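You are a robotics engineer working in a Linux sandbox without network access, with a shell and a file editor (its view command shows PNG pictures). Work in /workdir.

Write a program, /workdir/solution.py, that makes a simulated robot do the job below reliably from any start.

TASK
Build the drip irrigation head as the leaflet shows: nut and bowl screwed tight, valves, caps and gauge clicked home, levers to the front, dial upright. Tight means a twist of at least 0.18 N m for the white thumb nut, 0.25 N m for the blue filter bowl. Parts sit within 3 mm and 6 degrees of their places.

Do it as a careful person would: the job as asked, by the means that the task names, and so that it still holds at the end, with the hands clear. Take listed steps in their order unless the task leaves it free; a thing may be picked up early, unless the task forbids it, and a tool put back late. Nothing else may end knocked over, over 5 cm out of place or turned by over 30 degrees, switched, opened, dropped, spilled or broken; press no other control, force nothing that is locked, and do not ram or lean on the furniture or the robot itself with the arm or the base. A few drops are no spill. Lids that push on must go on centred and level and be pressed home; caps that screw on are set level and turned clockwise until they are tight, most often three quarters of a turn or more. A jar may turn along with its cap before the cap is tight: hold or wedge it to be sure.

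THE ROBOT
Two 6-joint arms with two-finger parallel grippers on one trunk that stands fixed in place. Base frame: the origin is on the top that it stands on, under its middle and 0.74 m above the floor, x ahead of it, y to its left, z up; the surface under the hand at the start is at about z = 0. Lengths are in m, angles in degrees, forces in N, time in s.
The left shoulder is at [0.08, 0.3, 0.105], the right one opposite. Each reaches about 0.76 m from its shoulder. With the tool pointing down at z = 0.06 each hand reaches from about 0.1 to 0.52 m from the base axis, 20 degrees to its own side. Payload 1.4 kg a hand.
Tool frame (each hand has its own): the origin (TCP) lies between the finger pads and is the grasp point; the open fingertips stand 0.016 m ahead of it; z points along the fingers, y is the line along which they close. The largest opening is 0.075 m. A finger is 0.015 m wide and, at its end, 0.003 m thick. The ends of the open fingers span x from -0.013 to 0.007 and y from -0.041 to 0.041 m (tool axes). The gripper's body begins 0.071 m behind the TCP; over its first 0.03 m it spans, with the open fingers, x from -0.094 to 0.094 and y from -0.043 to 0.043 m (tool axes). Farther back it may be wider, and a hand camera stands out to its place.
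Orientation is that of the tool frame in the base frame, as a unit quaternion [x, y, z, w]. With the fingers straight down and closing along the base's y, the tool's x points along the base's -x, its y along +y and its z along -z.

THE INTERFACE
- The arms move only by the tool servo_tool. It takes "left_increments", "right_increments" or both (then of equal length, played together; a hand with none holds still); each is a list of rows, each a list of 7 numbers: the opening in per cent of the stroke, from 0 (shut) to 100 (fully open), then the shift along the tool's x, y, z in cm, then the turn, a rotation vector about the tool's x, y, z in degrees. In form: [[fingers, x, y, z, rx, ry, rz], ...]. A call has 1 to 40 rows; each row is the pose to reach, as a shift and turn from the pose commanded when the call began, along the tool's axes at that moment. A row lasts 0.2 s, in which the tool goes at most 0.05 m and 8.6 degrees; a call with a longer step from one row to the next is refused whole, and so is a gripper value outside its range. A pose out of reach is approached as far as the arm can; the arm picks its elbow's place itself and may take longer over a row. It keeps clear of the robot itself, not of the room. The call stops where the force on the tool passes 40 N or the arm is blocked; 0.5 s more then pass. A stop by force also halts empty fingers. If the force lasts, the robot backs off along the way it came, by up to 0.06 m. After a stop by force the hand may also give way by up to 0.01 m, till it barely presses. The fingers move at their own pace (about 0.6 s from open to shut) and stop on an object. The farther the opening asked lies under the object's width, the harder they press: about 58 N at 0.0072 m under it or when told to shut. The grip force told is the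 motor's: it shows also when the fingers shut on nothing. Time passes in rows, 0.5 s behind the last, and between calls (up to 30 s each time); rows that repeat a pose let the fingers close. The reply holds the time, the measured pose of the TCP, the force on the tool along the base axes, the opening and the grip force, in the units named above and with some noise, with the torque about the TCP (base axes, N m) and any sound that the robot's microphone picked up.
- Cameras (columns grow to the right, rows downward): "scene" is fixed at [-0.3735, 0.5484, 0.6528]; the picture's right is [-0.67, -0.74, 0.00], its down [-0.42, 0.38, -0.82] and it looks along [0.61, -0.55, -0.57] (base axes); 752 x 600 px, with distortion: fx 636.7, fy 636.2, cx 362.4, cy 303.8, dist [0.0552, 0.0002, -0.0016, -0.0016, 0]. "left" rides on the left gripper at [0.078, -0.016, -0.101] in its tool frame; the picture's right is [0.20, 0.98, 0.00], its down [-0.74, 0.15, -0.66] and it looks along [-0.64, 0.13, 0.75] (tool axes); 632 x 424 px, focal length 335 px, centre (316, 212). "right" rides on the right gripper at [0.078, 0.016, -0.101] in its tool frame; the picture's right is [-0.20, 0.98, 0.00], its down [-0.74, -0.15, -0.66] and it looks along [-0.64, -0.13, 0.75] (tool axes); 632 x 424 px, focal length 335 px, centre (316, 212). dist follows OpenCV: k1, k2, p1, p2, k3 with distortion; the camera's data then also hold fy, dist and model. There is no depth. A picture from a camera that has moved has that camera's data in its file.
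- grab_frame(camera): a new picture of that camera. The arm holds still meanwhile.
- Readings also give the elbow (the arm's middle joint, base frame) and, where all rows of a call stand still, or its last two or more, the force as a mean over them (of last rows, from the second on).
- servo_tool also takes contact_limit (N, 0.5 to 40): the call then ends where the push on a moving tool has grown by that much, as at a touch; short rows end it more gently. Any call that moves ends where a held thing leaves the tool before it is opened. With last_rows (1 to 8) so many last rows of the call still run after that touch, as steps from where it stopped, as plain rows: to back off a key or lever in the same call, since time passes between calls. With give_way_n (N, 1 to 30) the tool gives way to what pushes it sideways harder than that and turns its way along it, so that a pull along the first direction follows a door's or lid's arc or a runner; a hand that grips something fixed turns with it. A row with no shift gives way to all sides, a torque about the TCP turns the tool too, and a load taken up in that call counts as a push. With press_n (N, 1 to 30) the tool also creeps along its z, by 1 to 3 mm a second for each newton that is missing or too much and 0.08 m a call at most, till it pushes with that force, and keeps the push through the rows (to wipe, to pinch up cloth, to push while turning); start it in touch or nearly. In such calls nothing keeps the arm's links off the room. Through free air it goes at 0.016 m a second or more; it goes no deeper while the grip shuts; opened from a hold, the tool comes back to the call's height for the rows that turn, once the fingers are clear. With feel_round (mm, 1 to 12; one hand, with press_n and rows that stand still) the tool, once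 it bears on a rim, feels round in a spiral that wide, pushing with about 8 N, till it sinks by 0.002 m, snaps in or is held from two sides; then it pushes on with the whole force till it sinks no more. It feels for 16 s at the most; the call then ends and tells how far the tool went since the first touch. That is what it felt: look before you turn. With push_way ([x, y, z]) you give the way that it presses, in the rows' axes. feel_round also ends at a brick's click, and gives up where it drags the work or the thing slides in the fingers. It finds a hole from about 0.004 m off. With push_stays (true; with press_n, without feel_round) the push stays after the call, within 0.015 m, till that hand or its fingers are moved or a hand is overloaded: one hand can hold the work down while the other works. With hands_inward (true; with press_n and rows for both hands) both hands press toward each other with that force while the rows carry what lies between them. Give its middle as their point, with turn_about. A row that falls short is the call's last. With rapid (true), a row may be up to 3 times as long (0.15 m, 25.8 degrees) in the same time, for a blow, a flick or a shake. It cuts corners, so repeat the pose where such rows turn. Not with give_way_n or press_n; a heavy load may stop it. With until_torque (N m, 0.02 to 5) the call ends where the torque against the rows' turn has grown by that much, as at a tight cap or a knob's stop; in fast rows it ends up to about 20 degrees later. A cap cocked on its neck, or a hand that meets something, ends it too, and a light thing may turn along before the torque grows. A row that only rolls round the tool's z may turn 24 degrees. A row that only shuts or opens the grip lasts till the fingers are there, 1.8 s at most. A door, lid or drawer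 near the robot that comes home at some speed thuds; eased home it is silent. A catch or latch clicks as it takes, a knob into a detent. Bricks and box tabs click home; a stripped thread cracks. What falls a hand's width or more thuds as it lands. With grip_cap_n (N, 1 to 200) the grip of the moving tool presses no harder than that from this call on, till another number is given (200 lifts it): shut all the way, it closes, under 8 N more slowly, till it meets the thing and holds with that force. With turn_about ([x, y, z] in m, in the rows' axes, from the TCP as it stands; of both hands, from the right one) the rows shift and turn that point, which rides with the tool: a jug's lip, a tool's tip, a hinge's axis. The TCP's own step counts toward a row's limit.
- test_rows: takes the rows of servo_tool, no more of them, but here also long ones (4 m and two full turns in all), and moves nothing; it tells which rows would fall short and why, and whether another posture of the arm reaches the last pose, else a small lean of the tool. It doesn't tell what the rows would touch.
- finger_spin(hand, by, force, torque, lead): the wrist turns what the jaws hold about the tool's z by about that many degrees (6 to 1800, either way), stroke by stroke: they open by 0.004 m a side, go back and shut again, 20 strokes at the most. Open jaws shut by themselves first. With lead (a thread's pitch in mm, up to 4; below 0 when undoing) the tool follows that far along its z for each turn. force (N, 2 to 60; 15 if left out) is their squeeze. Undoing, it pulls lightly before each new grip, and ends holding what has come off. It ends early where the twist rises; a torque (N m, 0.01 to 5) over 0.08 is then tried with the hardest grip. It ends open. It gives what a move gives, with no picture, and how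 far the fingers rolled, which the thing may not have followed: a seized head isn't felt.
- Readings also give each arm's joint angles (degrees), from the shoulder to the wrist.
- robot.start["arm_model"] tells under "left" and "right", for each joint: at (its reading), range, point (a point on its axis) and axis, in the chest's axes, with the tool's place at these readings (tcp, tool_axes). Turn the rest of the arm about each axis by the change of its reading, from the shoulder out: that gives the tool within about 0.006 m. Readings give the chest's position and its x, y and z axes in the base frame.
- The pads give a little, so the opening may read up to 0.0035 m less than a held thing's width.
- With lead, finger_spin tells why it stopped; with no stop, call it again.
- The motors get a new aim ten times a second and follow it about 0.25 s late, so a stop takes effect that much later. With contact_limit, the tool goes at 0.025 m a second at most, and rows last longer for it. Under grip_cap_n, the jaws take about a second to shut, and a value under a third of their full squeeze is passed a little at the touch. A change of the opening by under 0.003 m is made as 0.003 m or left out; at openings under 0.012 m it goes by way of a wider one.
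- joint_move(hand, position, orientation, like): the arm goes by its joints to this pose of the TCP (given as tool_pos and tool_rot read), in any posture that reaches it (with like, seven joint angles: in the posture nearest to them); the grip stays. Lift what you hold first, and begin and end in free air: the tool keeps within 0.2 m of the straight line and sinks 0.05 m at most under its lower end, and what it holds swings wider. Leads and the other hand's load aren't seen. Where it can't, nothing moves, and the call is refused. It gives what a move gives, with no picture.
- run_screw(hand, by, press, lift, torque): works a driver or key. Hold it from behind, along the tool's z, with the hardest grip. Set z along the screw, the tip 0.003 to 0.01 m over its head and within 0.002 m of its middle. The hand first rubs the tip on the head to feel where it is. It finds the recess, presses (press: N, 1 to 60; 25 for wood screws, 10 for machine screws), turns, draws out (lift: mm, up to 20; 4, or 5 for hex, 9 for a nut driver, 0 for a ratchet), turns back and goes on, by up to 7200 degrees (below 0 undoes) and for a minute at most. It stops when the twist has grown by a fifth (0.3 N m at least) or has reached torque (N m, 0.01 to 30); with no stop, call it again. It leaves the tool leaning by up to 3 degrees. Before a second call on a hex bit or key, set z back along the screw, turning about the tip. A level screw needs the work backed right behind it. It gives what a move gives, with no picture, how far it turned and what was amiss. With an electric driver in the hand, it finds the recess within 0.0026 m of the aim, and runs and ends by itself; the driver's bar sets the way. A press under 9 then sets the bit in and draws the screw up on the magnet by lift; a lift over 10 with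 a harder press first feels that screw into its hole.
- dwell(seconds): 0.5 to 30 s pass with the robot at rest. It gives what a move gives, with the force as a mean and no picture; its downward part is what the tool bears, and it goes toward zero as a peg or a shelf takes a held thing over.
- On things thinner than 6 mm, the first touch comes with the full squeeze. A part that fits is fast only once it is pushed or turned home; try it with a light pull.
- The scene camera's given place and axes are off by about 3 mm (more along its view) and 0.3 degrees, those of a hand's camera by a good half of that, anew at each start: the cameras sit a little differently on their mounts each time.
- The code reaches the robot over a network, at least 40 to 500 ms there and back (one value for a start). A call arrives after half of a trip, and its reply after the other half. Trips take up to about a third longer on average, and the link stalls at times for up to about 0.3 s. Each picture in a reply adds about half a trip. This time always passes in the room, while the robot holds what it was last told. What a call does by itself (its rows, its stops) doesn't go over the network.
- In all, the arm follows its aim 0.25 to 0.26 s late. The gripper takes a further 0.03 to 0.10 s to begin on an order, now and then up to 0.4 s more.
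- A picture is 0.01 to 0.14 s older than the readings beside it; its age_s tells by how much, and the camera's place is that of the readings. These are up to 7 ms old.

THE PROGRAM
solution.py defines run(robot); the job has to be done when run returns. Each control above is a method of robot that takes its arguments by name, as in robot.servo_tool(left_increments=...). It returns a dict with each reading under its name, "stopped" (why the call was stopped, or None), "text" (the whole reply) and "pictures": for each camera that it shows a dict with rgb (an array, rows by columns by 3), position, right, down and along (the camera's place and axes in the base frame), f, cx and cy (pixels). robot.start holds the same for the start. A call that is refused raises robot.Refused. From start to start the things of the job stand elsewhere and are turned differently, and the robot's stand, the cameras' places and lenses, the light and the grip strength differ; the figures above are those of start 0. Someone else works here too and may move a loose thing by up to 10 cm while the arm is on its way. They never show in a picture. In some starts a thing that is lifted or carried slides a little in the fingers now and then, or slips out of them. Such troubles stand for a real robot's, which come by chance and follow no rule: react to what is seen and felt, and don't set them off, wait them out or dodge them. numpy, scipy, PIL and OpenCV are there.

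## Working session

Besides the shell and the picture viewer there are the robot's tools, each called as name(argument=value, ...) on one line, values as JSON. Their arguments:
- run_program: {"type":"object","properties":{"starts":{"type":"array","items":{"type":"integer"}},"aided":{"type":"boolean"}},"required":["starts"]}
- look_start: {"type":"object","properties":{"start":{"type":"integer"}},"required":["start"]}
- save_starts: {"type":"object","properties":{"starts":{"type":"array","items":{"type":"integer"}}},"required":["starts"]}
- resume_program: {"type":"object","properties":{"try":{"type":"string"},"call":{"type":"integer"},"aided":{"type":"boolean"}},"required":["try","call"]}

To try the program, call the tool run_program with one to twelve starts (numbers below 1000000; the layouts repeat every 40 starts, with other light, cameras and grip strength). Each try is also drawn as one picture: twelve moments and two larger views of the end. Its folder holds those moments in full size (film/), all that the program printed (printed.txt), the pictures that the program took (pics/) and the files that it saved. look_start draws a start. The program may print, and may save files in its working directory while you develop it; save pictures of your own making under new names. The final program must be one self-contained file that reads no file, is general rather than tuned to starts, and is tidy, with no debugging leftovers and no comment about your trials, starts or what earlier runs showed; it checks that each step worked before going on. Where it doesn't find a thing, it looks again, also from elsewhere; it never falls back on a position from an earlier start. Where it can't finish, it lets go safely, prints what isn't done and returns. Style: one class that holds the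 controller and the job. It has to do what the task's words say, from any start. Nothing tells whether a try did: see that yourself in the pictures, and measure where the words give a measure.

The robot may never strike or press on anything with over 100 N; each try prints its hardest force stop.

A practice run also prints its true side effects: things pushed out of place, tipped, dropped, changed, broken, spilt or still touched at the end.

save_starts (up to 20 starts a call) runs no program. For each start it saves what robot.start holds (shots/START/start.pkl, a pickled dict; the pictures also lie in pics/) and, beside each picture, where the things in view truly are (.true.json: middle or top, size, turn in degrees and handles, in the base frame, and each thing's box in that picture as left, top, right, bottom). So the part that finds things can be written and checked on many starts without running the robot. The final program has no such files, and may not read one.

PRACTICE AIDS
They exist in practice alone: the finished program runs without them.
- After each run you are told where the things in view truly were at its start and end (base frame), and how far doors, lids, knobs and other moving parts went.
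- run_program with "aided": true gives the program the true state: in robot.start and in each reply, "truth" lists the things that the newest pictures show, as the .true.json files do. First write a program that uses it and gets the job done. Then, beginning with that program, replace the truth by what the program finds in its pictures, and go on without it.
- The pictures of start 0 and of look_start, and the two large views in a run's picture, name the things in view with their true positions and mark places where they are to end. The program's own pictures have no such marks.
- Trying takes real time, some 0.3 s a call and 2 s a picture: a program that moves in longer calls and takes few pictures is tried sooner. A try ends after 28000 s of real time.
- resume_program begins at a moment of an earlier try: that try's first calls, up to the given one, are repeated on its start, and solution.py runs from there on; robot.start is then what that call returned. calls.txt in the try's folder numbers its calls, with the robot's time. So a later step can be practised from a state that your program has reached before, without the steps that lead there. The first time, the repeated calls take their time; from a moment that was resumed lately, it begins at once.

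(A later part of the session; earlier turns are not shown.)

View /workdir/v/a.png

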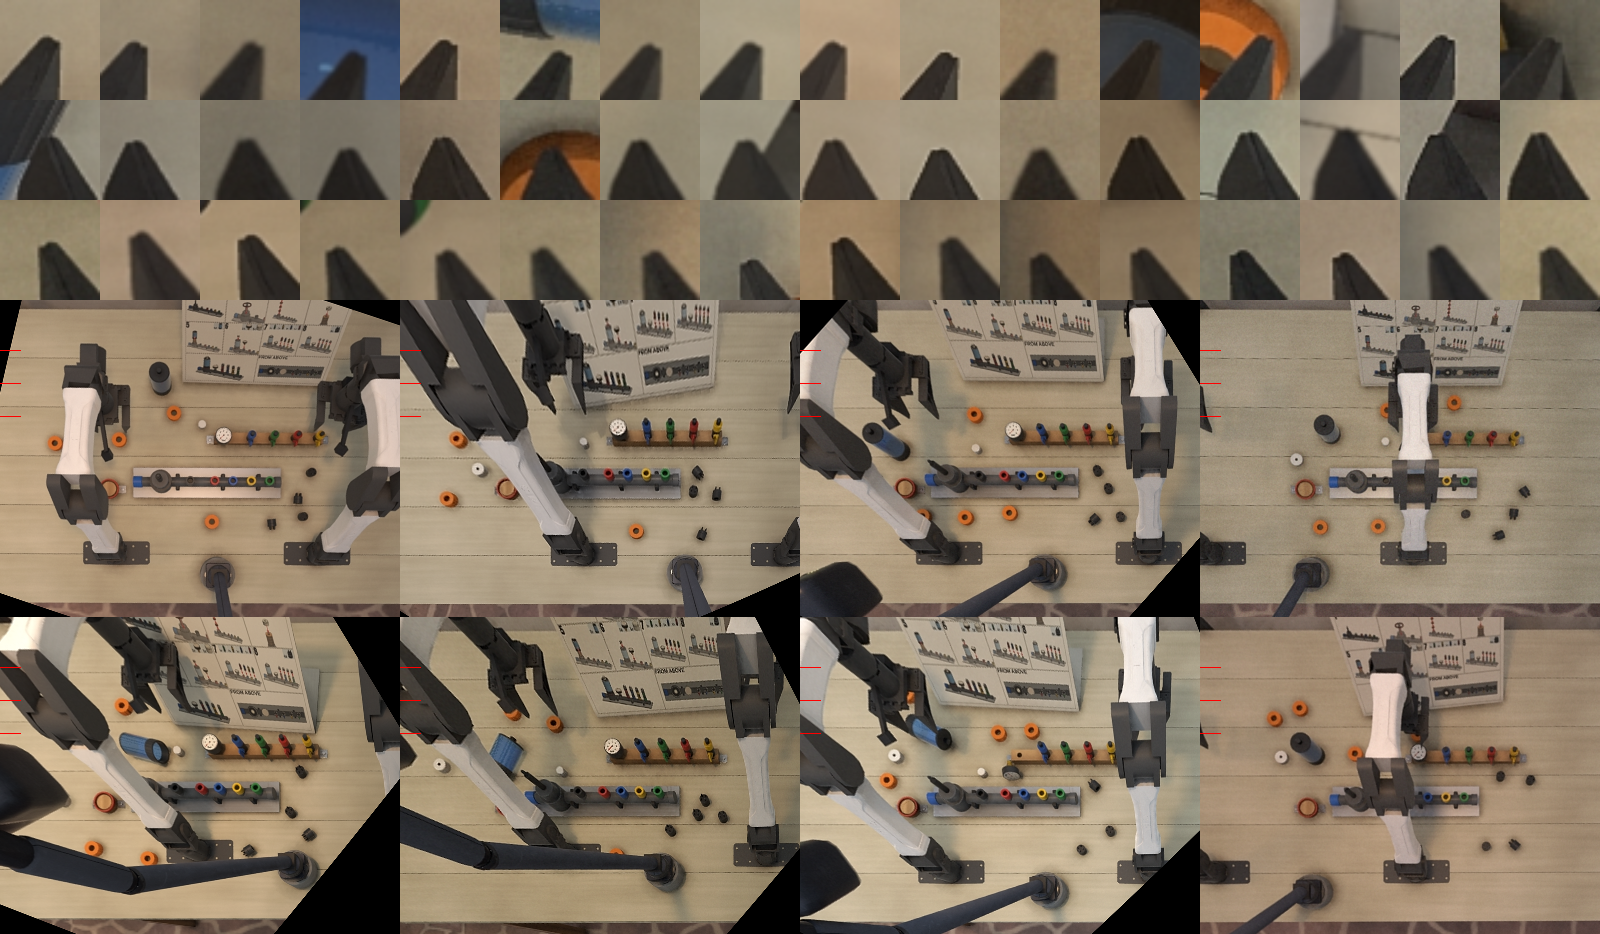

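```bash
cd /workdir && ls -la . src dev && cat src/00_head.py src/10_models.py
```

```text
.:
total 60
drwxr-xr-x  9 agent agent 4096 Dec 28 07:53 .
drwxr-xr-x 22 root  root  4096 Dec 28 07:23 ..
drwxr-xr-x  2 agent agent 4096 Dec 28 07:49 dev
-rw-r--r--  1 agent agent 1954 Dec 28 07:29 kin.py
-rw-r--r--  1 agent agent  771 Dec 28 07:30 mont.py
drwxr-xr-x  2 agent agent 4096 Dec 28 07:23 pics
drwxr-xr-x 11 agent agent 4096 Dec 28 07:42 runs
drwxr-xr-x 42 agent agent 4096 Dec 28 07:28 shots
-rw-r--r--  1 agent agent 5763 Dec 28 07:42 solution.py
drwxr-xr-x  2 agent agent 4096 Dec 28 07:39 src
drwxr-xr-x  3 agent agent 4096 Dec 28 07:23 start0
-rw-r--r--  1 agent agent  764 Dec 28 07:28 tab.py
drwxr-xr-x  2 agent agent 4096 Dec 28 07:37 v

dev:
total 584
drwxr-xr-x 2 agent agent   4096 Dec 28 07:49 .
drwxr-xr-x 9 agent agent   4096 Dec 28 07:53 ..
-rw-r--r-- 1 agent agent   2342 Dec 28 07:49 D1.pkl
-rw-r--r-- 1 agent agent    743 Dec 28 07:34 an1.py
-rw-r--r-- 1 agent agent   2481 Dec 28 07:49 an2.py
-rw-r--r-- 1 agent agent   3331 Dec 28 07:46 ba.py
-rw-r--r-- 1 agent agent   2024 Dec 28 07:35 base0.py
-rw-r--r-- 1 agent agent   1099 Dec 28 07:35 e2.py
-rw-r--r-- 1 agent agent   1229 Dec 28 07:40 e3.py
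-rw-r--r-- 1 agent agent   1500 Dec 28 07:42 e4.py
-rw-r--r-- 1 agent agent   5149 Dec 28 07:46 geo.py
-rw-r--r-- 1 agent agent 527521 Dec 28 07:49 items1.pkl
-rw-r--r-- 1 agent agent   1208 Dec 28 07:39 lib.py
-rw-r--r-- 1 agent agent    972 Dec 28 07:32 logger.py
-rw-r--r-- 1 agent agent    100 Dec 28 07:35 mk0.sh
-rw-r--r-- 1 agent agent   1124 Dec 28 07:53 t.py
-rw-r--r-- 1 agent agent   1041 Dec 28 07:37 util.py

src:
total 32
drwxr-xr-x 2 agent agent  4096 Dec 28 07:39 .
drwxr-xr-x 9 agent agent  4096 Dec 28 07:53 ..
-rw-r--r-- 1 agent agent  1609 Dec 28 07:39 00_head.py
-rw-r--r-- 1 agent agent  1626 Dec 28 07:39 10_models.py
-rw-r--r-- 1 agent agent 14694 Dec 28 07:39 20_vision.py
"""Builds the drip irrigation head of the leaflet with a two-armed robot."""
from types import SimpleNamespace

import cv2
import numpy as np
from scipy.spatial.transform import Rotation

MM = 0.001
DEG = np.pi / 180
X, Y, Z = np.eye(3)


# ---------------------------------------------------------------- poses

def turn(vector):
    """Rotation matrix of a rotation vector."""
    return cv2.Rodrigues(np.asarray(vector, float))[0]


def turn_vector(matrix):
    return Rotation.from_matrix(matrix).as_rotvec()


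def pose(position=(0, 0, 0), axes=None):
    result = np.eye(4)
    result[:3, 3] = position
    if axes is not None:
        result[:3, :3] = axes
    return result


def inverse(p):
    return pose(-p[:3, :3].T @ p[:3, 3], p[:3, :3].T)


def apply(p, points):
    return np.asarray(points) @ p[:3, :3].T + p[:3, 3]


def shifted(p, shift):
    return pose(p[:3, 3] + shift, p[:3, :3])


def nudged(p, twist):
    """The pose shifted by twist[:3] and turned about its origin by twist[3:] (base axes)."""
    return pose(p[:3, 3] + twist[:3], turn(twist[3:]) @ p[:3, :3])


def twist_between(start, end):
    return np.r_[end[:3, 3] - start[:3, 3], turn_vector(end[:3, :3] @ start[:3, :3].T)]


def unit(v):
    v = np.asarray(v, float)
    return v / (np.linalg.norm(v, axis=-1, keepdims=True) + 1e-12)


def wrap(angle, period=2 * np.pi):
    return (angle + period / 2) % period - period / 2


def heading(angle):
    return np.array([np.cos(angle), np.sin(angle), 0.0])


def spread(*sigmas):
    return np.diag(np.square(np.concatenate([np.atleast_1d(s) for s in sigmas]).astype(float)))


# ---------------------------------------------------------------- shapes (in mm)

COLOURS = {"bench": (185, 172, 140), "orange": (225, 128, 48), "rubber": (165, 62, 45), "wood": (180, 132, 80),
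           "grey": (82, 82, 85), "black": (45, 44, 44), "white": (215, 210, 200), "steel": (150, 150, 155),
           "red": (185, 50, 45), "blue": (48, 88, 175), "yellow": (205, 165, 45), "green": (42, 122, 55),
           "bowl": (75, 120, 175), "brass": (170, 135, 60)}
SOLID = np.dtype([("centre", float, 3), ("axes", float, (3, 3)), ("half", float, 3), ("round", bool),
                  ("bore", float), ("colour", float, 3), ("shiny", bool), ("traced", bool)])


def rod(span, radius, colour, at=(0, 0), bore=0.0, axis=2, traced=True):
    """A cylinder along an axis; at holds its place along the two axes that follow."""
    axes = np.roll(np.eye(3), (axis + 1) % 3, 0)
    centre = axes @ [at[0], at[1], np.mean(span)] * MM
    half = np.array([radius, radius, (span[1] - span[0]) / 2]) * MM
    return np.array([(centre, axes, half, True, bore * MM, COLOURS[colour], colour == "steel", traced)], SOLID)


def block(xs, ys, zs, colour, traced=True):
    spans = np.array([xs, ys, zs], float) * MM
    half = np.abs(spans[:, 1] - spans[:, 0]) / 2
    return np.array([(spans.mean(1), np.eye(3), half, False, 0, COLOURS[colour], colour == "steel", traced)], SOLID)


def joined(*shapes):
    return np.concatenate(shapes) if shapes else np.zeros(0, SOLID)


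def placed(shape, p):
    result = shape.copy()
    result["centre"] = apply(p, shape["centre"])
    result["axes"] = p[:3, :3] @ shape["axes"]
    return result
```

```bash
cd /workdir && cat src/20_vision.py dev/geo.py
```

```text
# ---------------------------------------------------------------- pictures and models in them

def make_view(picture):
    """A picture freed of lens distortion, with its pinhole camera."""
    rgb = np.ascontiguousarray(picture["rgb"]).astype(np.uint8)
    f, cx, cy = picture["f"], picture["cx"], picture["cy"]
    if picture.get("dist") is not None:
        lens = np.array([[f, 0, cx], [0, picture.get("fy", f), cy], [0, 0, 1.0]])
        ideal = np.array([[f, 0, cx], [0, f, cy], [0, 0, 1.0]])
        maps = cv2.initUndistortRectifyMap(lens, np.array(picture["dist"], float), None, ideal,
                                           rgb.shape[1::-1], cv2.CV_32FC1)
        rgb = cv2.remap(rgb, *maps, cv2.INTER_CUBIC, borderMode=cv2.BORDER_REPLICATE)
    axes = np.array([picture["right"], picture["down"], picture["along"]], float).T
    axes = Rotation.from_matrix(axes).as_matrix()
    return SimpleNamespace(image=cv2.GaussianBlur(rgb.astype(np.float32), (0, 0), 0.6), f=f,
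                           centre=np.array([cx, cy]), size=np.array(rgb.shape[1::-1]),
                           pose=pose(picture["position"], axes), screens=[])


def project(view, points):
    local = (np.asarray(points) - view.pose[:3, 3]) @ view.pose[:3, :3]
    return view.f * local[..., :2] / np.maximum(local[..., 2:], 1e-3) + view.centre


def rays(view, pixels):
    flat = (np.asarray(pixels) - view.centre) / view.f
    return unit(np.concatenate([flat, np.ones_like(flat[..., :1])], -1)) @ view.pose[:3, :3].T


def on_plane(view, pixels, height):
    way = rays(view, pixels)
    eye = view.pose[:3, 3]
    return eye + way * ((height - eye[2]) / np.minimum(way[..., 2:], -1e-3))


def inside(view, pixels, margin=3):
    return ((pixels >= margin) & (pixels < view.size - 1 - margin)).all(-1)


def sample(image, pixels):
    grid = pixels.reshape(len(pixels), -1, 2).astype(np.float32)
    values = cv2.remap(image, grid[..., 0], grid[..., 1], cv2.INTER_LINEAR, borderMode=cv2.BORDER_REPLICATE)
    return values.reshape(pixels.shape[:-1] + image.shape[2:])


def cast(solids, eye, ways):
    """Distance, number of the solid (-1 for the bench) and colour that each ray meets first."""
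    depth = np.where(ways[:, 2] < 0, (-0.0005 - eye[2]) / np.minimum(ways[:, 2], -1e-6), 9.0)
    which = np.full(len(ways), -1)
    colour = np.tile(np.array(COLOURS["bench"], float), (len(ways), 1))
    to = solids["centre"] - eye
    along = ways @ to.T
    ray, solid = np.nonzero((to * to).sum(1) - along ** 2 < (solids["half"] ** 2).sum(1))
    if not len(ray):
        return depth, which, colour
    axes, half = solids["axes"][solid], solids["half"][solid]
    start = np.einsum("ni,nij->nj", -to, solids["axes"])[solid]
    way = np.einsum("ni,nij->nj", ways[ray], axes) + 1e-12
    entries = (-np.sign(way) * half - start) / way
    leave = ((np.sign(way) * half - start) / way).min(1)
    face = entries.argmax(1)
    enter = entries.max(1)
    normal = -np.sign(way) * np.eye(3)[face]
    a = (way[:, :2] ** 2).sum(1)
    nearest = -(start[:, :2] * way[:, :2]).sum(1) / a
    miss = ((start[:, :2] + nearest[:, None] * way[:, :2]) ** 2).sum(1)
    is_round = solids["round"][solid]
    chord = np.sqrt(np.maximum(half[:, 0] ** 2 - miss, 0) / a)
    wall = is_round & (nearest - chord >= enter)
    enter = np.where(wall, nearest - chord, enter)
    leave = np.where(is_round, np.minimum(leave, nearest + chord), leave)
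    chord = np.sqrt(np.maximum(solids["bore"][solid] ** 2 - miss, 0) / a)
    in_bore = np.abs(enter - nearest) < chord
    enter = np.where(in_bore, nearest + chord, enter)
    radial = unit((start + enter[:, None] * way) * [1, 1, 0])
    normal = np.where(in_bore[:, None], -radial, np.where(wall[:, None], radial, normal))
    shade = (0.76 + 0.24 * (axes[:, 2] * normal).sum(1)) * np.where(in_bore, 0.45, 1)
    hits = np.nonzero((enter < leave) & (enter > 0) & (enter < depth[ray]))[0]
    hits = hits[np.argsort(-enter[hits])]
    depth[ray[hits]], which[ray[hits]] = enter[hits], solid[hits]
    colour[ray[hits]] = solids["colour"][solid[hits]] * shade[hits, None]
    return depth, which, colour


def screen_depth(view, ways):
    """Distance to the robot's own parts along each ray."""
    depth = np.full(len(ways), np.inf)
    for planes in view.screens:
        slope = ways @ planes[:, :3].T + 1e-12
        reach = -(planes[:, :3] @ view.pose[:3, 3] + planes[:, 3]) / slope
        enter = np.where(slope < 0, reach, 0).max(1)
        hit = enter < np.where(slope > 0, reach, np.inf).min(1)
        depth[hit] = np.minimum(depth[hit], enter[hit])
    return depth


def outline_points(solid, eye, step):
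    """Points and tangents, in the solid's own frame, along all that may show as an edge."""
    half = solid["half"]
    points, tangents = [], []

    def line(middle, axis):
        count = max(1, int(round(2 * half[axis] / step)))
        points.append(middle + np.outer((2 * np.arange(count) + 1) / count - 1, np.eye(3)[axis] * half[axis]))
        tangents.append(np.tile(np.eye(3)[axis], (count, 1)))

    if not solid["round"]:
        for axis in range(3):
            for signs in ((0, 1, 1), (0, 1, -1), (0, -1, 1), (0, -1, -1)):
                middle = np.roll(signs, axis) * half
                if ((eye - middle) * middle > 0).any():
                    line(middle, axis)
        return np.vstack(points), np.vstack(tangents)
    for radius in (half[0], solid["bore"]):
        if radius > 0:
            angles = np.linspace(0, 2 * np.pi, max(6, int(2 * np.pi * radius / step)), endpoint=False)
            c, s = np.cos(angles), np.sin(angles)
            for end in (-1, 1):
                points.append(np.c_[radius * c, radius * s, np.full(len(c), end * half[2])])
                tangents.append(np.c_[-s, c, 0 * c])
    distance = np.hypot(*eye[:2])
    if distance > half[0]:
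        for side in (-1, 1):
            line(half[0] * heading(np.arctan2(eye[1], eye[0]) + side * np.arccos(half[0] / distance)), 2)
    return np.vstack(points), np.vstack(tangents)


def colour_code(log_rgb):
    """Brightness and two hue parts, weighted by how far each can be trusted."""
    return log_rgb @ np.array([[0.33, 1.3, 0.65], [0.34, -1.3, 0.65], [0.33, 0, -1.3]], np.float32)


def expected_edges(view, solids, others=None, spacing=4.0):
    """The edges of the solids that the view should show, each with its change of colour."""
    eye = view.pose[:3, 3]
    scene = solids if others is None else np.concatenate([solids, others])
    to = solids["centre"] - eye
    distance, radius = np.linalg.norm(to, axis=1), np.linalg.norm(solids["half"], axis=1)
    cone = np.arctan(np.linalg.norm(view.size) / 2 / view.f) + np.arcsin(np.minimum(radius / distance, 1))
    seen = np.nonzero(solids["traced"] & (to @ view.pose[:3, 2] > distance * np.cos(cone)))[0]
    points, tangents, owners = [np.zeros((0, 3))], [np.zeros((0, 3))], [np.zeros(0, int)]
    for number in seen:
        solid = solids[number]
        step = spacing * distance[number] / view.f * (2.5 if radius[number] > 0.1 else 1)
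        p, t = outline_points(solid, -to[number] @ solid["axes"], step)
        points.append(p @ solid["axes"].T + solid["centre"])
        tangents.append(t @ solid["axes"].T)
        owners.append(np.full(len(p), number))
    points, tangents, owners = np.vstack(points), np.vstack(tangents), np.concatenate(owners)
    pixels = project(view, points)
    keep = inside(view, pixels) & ((points - eye) @ view.pose[:3, 2] > 0.03) & (points[:, 2] > -0.02)
    points, tangents, owners, pixels = points[keep], tangents[keep], owners[keep], pixels[keep]
    run = project(view, points + tangents * 1e-4) - pixels
    normals = unit(run[:, ::-1] * [1, -1])
    ways = rays(view, np.vstack([pixels - 0.8 * normals, pixels + 0.8 * normals]))
    lift = max(0.0, -(points[:, 2].min() if len(points) else 0.0))
    scene = scene.copy()
    scene["centre"][:, 2] += lift
    depth, which, colour = (v.reshape((2, len(points)) + v.shape[1:]) for v in cast(scene, eye + lift * Z, ways))
    range_ = np.linalg.norm(points - eye, axis=1)
    tolerance = 0.003 + np.sqrt(2 * scene["half"][owners, :2].min(1) * range_ / view.f)
    own = (which == owners) & (np.abs(depth - range_) < tolerance)
    change = colour_code(np.log(colour[1] + 12) - np.log(colour[0] + 12))
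    change[((which >= 0) & scene["shiny"][which]).any(0) & (colour.min(2) > 70).all(0), 0] = 0
    hidden = screen_depth(view, ways).reshape(2, -1) < depth
    keep = own.any(0) & (depth > range_ - tolerance).all(0) & ~hidden.any(0)
    keep &= np.linalg.norm(change, axis=1) > 0.1
    keep &= np.linalg.norm(run, axis=1) > 0.2 * 1e-4 * view.f / range_
    return SimpleNamespace(points=points[keep], normals=normals[keep], change=change[keep], owners=owners[keep])


def agreement(step, change):
    """How well the seen steps of colour bear out the expected ones: near 1 for a clear match."""
    size = np.linalg.norm(change, axis=-1)
    along = (step * change).sum(-1) / size
    across = np.sqrt(np.maximum((step * step).sum(-1) - along ** 2, 0))
    return (along - 0.5 * across) / (0.45 * size + 0.03)


def trace_edges(view, edges, pixels, reach):
    """Offset along each normal to the best matching edge in the picture, and its strength."""
    offsets = np.arange(-reach - 2, reach + 2.01, 0.5)
    line = pixels[:, None] + offsets[:, None] * edges.normals[:, None]
    side = (edges.normals[:, ::-1] * [1, -1])[:, None]
    profile = sum(sample(view.image, line + k * side) for k in (-1.2, 0, 1.2)) / 3
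    before, after, offsets = profile[:, :-4], profile[:, 4:], offsets[2:-2]
    score = agreement(colour_code(np.log(after + 12) - np.log(before + 12)), edges.change[:, None])
    peak = (score[:, 1:-1] >= score[:, :-2]) & (score[:, 1:-1] > score[:, 2:])
    merit = np.tanh(np.maximum(score[:, 1:-1], 0)) * np.exp(-0.5 * (offsets[1:-1] / reach) ** 2) * peak
    best = merit.argmax(1) + 1
    rows = np.arange(len(best))
    strength = np.where(peak[rows, best - 1], np.clip(score[rows, best], 0, 1), 0)
    slope = ((after - before) * (after - before)[rows, best][:, None]).sum(-1)
    for _ in range(3):
        best = np.clip(best + (slope[rows, best + 1] > slope[rows, best]) * 1
                       - (slope[rows, best - 1] > slope[rows, best]) * 1, 1, len(offsets) - 2)
    left, middle, right = (slope[rows, best + k] for k in (-1, 0, 1))
    fraction = np.clip(0.5 * (left - right) / np.minimum(left - 2 * middle + right, -1e-6), -1, 1)
    return offsets[best] + 0.5 * fraction, strength


def edge_slopes(view, points, normals, pivot):
    """Pixels that each edge moves along its normal for a twist about the pivot."""
    local = (points - view.pose[:3, 3]) @ view.pose[:3, :3]
    by_local = view.f / local[:, 2:] * np.c_[normals, -(normals * local[:, :2]).sum(1) / local[:, 2]]
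    by_point = by_local @ view.pose[:3, :3].T
    return np.c_[by_point, np.cross(points - pivot, by_point)]


def best_shift(view, edges, reach, pixels=None):
    """Scores of the edges for all shifts in the picture up to reach pixels, and those shifts."""
    stride = 1 if reach <= 8 else 2
    if not hasattr(view, "steps"):
        view.steps = {}
    if stride not in view.steps:
        code = colour_code(np.log(cv2.GaussianBlur(view.image, (0, 0), 0.7 * stride) + 12))
        gain = (1.1 + 1.1 * stride) / 8
        view.steps[stride] = [gain * cv2.Sobel(code, cv2.CV_32F, *d) for d in ((1, 0), (0, 1))]
    chosen = np.arange(len(edges.points))[::1 + len(edges.points) // 260]
    pixels = (project(view, edges.points) if pixels is None else pixels)[chosen]
    span = np.arange(-(reach // stride), reach // stride + 1) * stride
    shifts = np.stack(np.meshgrid(span, span), -1).reshape(-1, 2)
    grid = pixels[:, None] + shifts
    normals = edges.normals[chosen].astype(np.float32)
    step = sum(sample(image, grid) * normals[:, None, k, None] for k, image in enumerate(view.steps[stride]))
    score = agreement(step, edges.change[chosen, None].astype(np.float32))
    return np.clip(score, -0.2, 1).mean(0), shifts


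def fit_model(view, shape, guess, covariance, others=None, search=0, reaches=(6, 4, 2.5, 2)):
    """The pose near the guess at which the shape's edges match the picture.

    The covariance tells how far the guess may be off, as a twist about its origin. With search,
    the best shift within so many pixels is taken first.
    """
    stiffness = np.linalg.inv(covariance)
    found = SimpleNamespace(pose=guess, score=0.0, count=0, information=np.zeros((6, 6)), surprise=0.0)
    for round_, reach in enumerate(((None,) if search else ()) + tuple(reaches)):
        edges = expected_edges(view, placed(shape, found.pose), others, 4.0 if reach else 3.0)
        if len(edges.points) < 8:
            found.score, found.count = 0.0, len(edges.points)
            return found
        pixels = project(view, edges.points)
        if reach is None:
            score, shifts = best_shift(view, edges, search)
            offset = edges.normals @ shifts[(score - 0.08 * (shifts ** 2).sum(1) / search ** 2).argmax()]
            strength, scale = np.ones(len(offset)), 1e3
        else:
            offset, strength = trace_edges(view, edges, pixels, reach)
            scale = 0.35 + 0.2 * reach
        targets = pixels + offset[:, None] * edges.normals
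        local = apply(inverse(found.pose), edges.points)
        noise = (0.6 if reach and reach < 3 else 1.2 if reach else 4.0) * max(1.0, np.sqrt(len(local) / 150))
        for iteration in range(5):
            points = apply(found.pose, local)
            miss = ((targets - project(view, points)) * edges.normals).sum(1)
            width = scale * (3.0, 2.0, 1.4, 1.0, 1.0)[iteration]
            weight = strength * (strength > 0.15) / (1 + (miss / width) ** 2) ** 2 / noise ** 2
            slopes = edge_slopes(view, points, edges.normals, found.pose[:3, 3])
            found.information = slopes.T @ (slopes * weight[:, None])
            drift = twist_between(guess, found.pose)
            found.pose = nudged(found.pose, np.linalg.solve(found.information + stiffness,
                                                            slopes.T @ (weight * miss) - stiffness @ drift))
        merit = np.minimum(np.linalg.norm(edges.change, axis=1), 0.6)
        match = np.minimum(strength / 0.6, 1) * np.exp(-0.5 * (miss / 0.9) ** 2)
        found.score, found.count = float(match @ merit / merit.sum()), len(local)
        found.edges, found.match, found.miss = edges, match, miss
    drift = twist_between(guess, found.pose)
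    found.surprise = float(np.sqrt(drift @ stiffness @ drift))
    found.covariance = np.linalg.inv(found.information + stiffness)
    return found

from lib import *
from scipy.spatial import ConvexHull
D0=dict(px=45,py=220,pz=4,pipe_r=14,pipe_z=22,sl_r=16,sl_y0=194,sl_y1=220,en_r=16,en_y0=-217,en_y1=-198,
 fy=135,f_r=33,f_z=50,n_r=24,n_z=68,s_r=8,s_z=124,t_r=4,t_z=140,
 gy=50,y1=-20,y2=-72,y3=-124,y4=-176,so_r=12.5,so_b=7,so_z=50,gs_r=12,gs_b=7,gs_z=50,
 c1=88,c2=-46,c3=-150,c_w=5,c_x0=14,c_x1=24,c_z=22,
 rk_w=15,rk_y0=-345,rk_y1=-20,rk_z=20,tab_l=22,tab_w=12,tab_z=2,
 st_r=27,st_z=12,bo_r=21.5,bo_z=17,stab=51,
 ri_r=29.5,ri_b=25,
 v_sr=6,v_z1=12,v_br=11,v_z2=38,v_cr=11.5,v_z3=55,v_tr=6,v_hz=23,v_hr=7,v_hx=-17,v_lx=-26.5,v_lw=2.5,v_l0=11,v_l1=35,
 g_sr=6,g_z1=14,g_hr=8.5,g_z2=28,g_r=24,g_fr=22,g_z3=43.5,
 p_r=21,p_b=8.5,p_z=14,nu_r=18,nu_b=4.5,nu_z=15,ca_r=11.5,ca_z=18,
 h_r=13,h_z=22,h_b=6.5,h_br=2.3,h_bo=5.7,
 b_cr=29.5,b_cz=20,b_b=25,b_r=27,b_z=97,b_er=27,b_ez=101,b_nr=6)
def shapes(d):
    d=SimpleNamespace(**d); S={}
    S['bench']=joined(block((-d.px,d.px),(-d.py,d.py),(0,d.pz),'steel'),
      rod((d.en_y1,d.sl_y0),d.pipe_r,'grey',(d.pipe_z,0),axis=1),rod((d.sl_y0,d.sl_y1),d.sl_r,'blue',(d.pipe_z,0),axis=1),rod((d.en_y0,d.en_y1),d.en_r,'grey',(d.pipe_z,0),axis=1),
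      rod((d.pz,d.f_z),d.f_r,'grey',(0,d.fy)),rod((d.f_z,d.n_z),d.n_r,'grey',(0,d.fy)),rod((d.n_z,d.s_z),d.s_r,'black',(0,d.fy)),rod((d.s_z,d.t_z),d.t_r,'black',(0,d.fy)),
      rod((d.pipe_z+6,d.gs_z),d.gs_r,'grey',(0,d.gy),d.gs_b),
      *[rod((d.pipe_z+6,d.so_z),d.so_r,c,(0,y),d.so_b) for c,y in zip(('red','blue','yellow','green'),(d.y1,d.y2,d.y3,d.y4))],
      *[block((s*d.c_x0,s*d.c_x1),(y-d.c_w,y+d.c_w),(d.pz,d.c_z),'black') for s in (-1,1) for y in (d.c1,d.c2,d.c3)],
      block((130-d.rk_w,130+d.rk_w),(d.rk_y0,d.rk_y1),(0,d.rk_z),'wood'),
      block((130-d.tab_w,130+d.tab_w),(d.rk_y1,d.rk_y1+d.tab_l),(0,d.tab_z),'steel'),block((130-d.tab_w,130+d.tab_w),(d.rk_y0-d.tab_l,d.rk_y0),(0,d.tab_z),'steel'),
      rod((0,d.st_z),d.st_r,'wood',(-20,290)),rod((d.st_z,d.bo_z),d.bo_r,'wood',(-20,290)),block((-20-d.tab_w,-20+d.tab_w),(290-d.stab,290+d.stab),(0,d.tab_z),'steel'))
    S['ring']=rod((0,6),d.ri_r,'rubber',bore=d.ri_b)
    for c in ('red','blue','yellow','green'):
        S[c]=joined(rod((0,d.v_z1),d.v_sr,'black'),rod((d.v_z1,d.v_z2),d.v_br,'black'),rod((d.v_z2,d.v_z3),d.v_cr,c),rod((d.v_z3,68),d.v_tr,'black'),
            rod((d.v_hx,-5),d.v_hr,c,(0,d.v_hz),axis=0),block((d.v_lx,d.v_hx),(-d.v_lw,d.v_lw),(d.v_l0,d.v_l1),c))
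    S['gauge']=joined(rod((0,d.g_z1),d.g_sr,'brass'),rod((d.g_z1,d.g_z2),d.g_hr,'brass'),rod((d.g_z2,d.g_z3),d.g_r,'black'),rod((d.g_z3,44),d.g_fr,'white'))
    S['pack']=rod((0,d.p_z),d.p_r,'orange',bore=d.p_b); S['nut']=rod((0,d.nu_z),d.nu_r,'white',bore=d.nu_b); S['cap']=rod((0,d.ca_z),d.ca_r,'white')
    S['head']=joined(rod((0,13),d.h_r,'black',bore=d.h_b),rod((13,d.h_z),d.h_r,'black'),*[rod((d.h_z,32),d.h_br,'black',(a*d.h_bo,b*d.h_bo)) for a in (-1,1) for b in (-1,1)])
    S['bowl']=joined(rod((0,d.b_cz),d.b_cr,'black',bore=d.b_b),rod((d.b_cz,d.b_z),d.b_r,'bowl',bore=d.b_b),rod((d.b_z,d.b_ez),d.b_er,'black'),rod((d.b_ez,111),d.b_nr,'black'))
    return S
HEIGHT=dict(ring=6,gauge=44,pack=14,nut=15,cap=18,head=32,bowl=111,red=68,blue=68,yellow=68,green=68)
def kind(n):
    w=n.split()
    return w[0] if w[-1]=='valve' else w[-1]
def hull(pts):
    e=ConvexHull(np.array(pts,float)*MM).equations
    return e[np.unique(e.round(4),axis=0,return_index=True)[1]]
def finger_screens(T,gap,hand):
    out=[];g=gap*500
    for s in (-1,1):
        tip=[(x,s*(g+y),z) for z,xs,ys in ((14,(-5,11),(-1,4)),(-15.5,(-27,11),(-1,9))) for x in xs for y in ys]
        root=[(x,s*(g+y),z) for z,xs,ys in ((-15.5,(-27,11),(-1,9)),(-58,(-60,11),(-1,27)),(-75,(-60,11),(-1,28))) for x in xs for y in ys]
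        out+=[hull(tip),hull(root)]
    out.append(hull([(x,y,z) for x in (-95,10) for y in (-75,75) for z in (-64,-95)]))
    Ti=inverse(T)
    return [p@Ti for p in out]
MOUNT={'left':pose([0.0778,-0.016,-0.1018],Rot.from_matrix([[0.202,-0.7383,-0.6434],[0.9794,0.1518,0.1333],[-0.0006,-0.657,0.7538]]).as_matrix()),
 'right':pose([0.0778,0.016,-0.1009],Rot.from_matrix([[-0.2039,-0.7381,-0.6431],[0.979,-0.1541,-0.1335],[-0.0005,-0.6569,0.754]]).as_matrix())}
def setpose(v,p,hand,gap):
    v.pose=p; v.screens=finger_screens(p@inverse(MOUNT[hand]),gap,hand)
def standing(T):
    out=[]
    for t in T:
        k=kind(t['name'])
        if k in HEIGHT and t['tilt']==0:
            c=np.array(t['centre'],float); z=round(t['foot_top_z'][0],3)
            if t['name'].endswith('valve'): c[0]=round(c[0]+0.008,3)
            out.append((k,pose([c[0],c[1],z],turn(Z*np.radians(t['yaw']+90)))))
    return out
def runtruth(L):
    d={}
    for n,kw,r in L:
        for t in r.get('truth',[]): d[(t['name'],tuple(t['centre']))]=t
    return list(d.values())
def world(S,o,objs):
    return joined(placed(S['bench'],pose(o)),*[placed(S[k],p) for k,p in objs])
def fitcam(v,W,hand,gap,search,sig=(0.01,0.08)):
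    pv=v.pose[:3,3]+0.1*v.pose[:3,2]
    f=fit_model(v,placed(W,pose(-pv)),pose(pv),spread([sig[0]]*3,[sig[1]]*3),search=search,reaches=(12,8,5,3,2) if search else (4,2.5,2))
    setpose(v,pose(pv)@inverse(f.pose)@v.pose,hand,gap)
    return f
```

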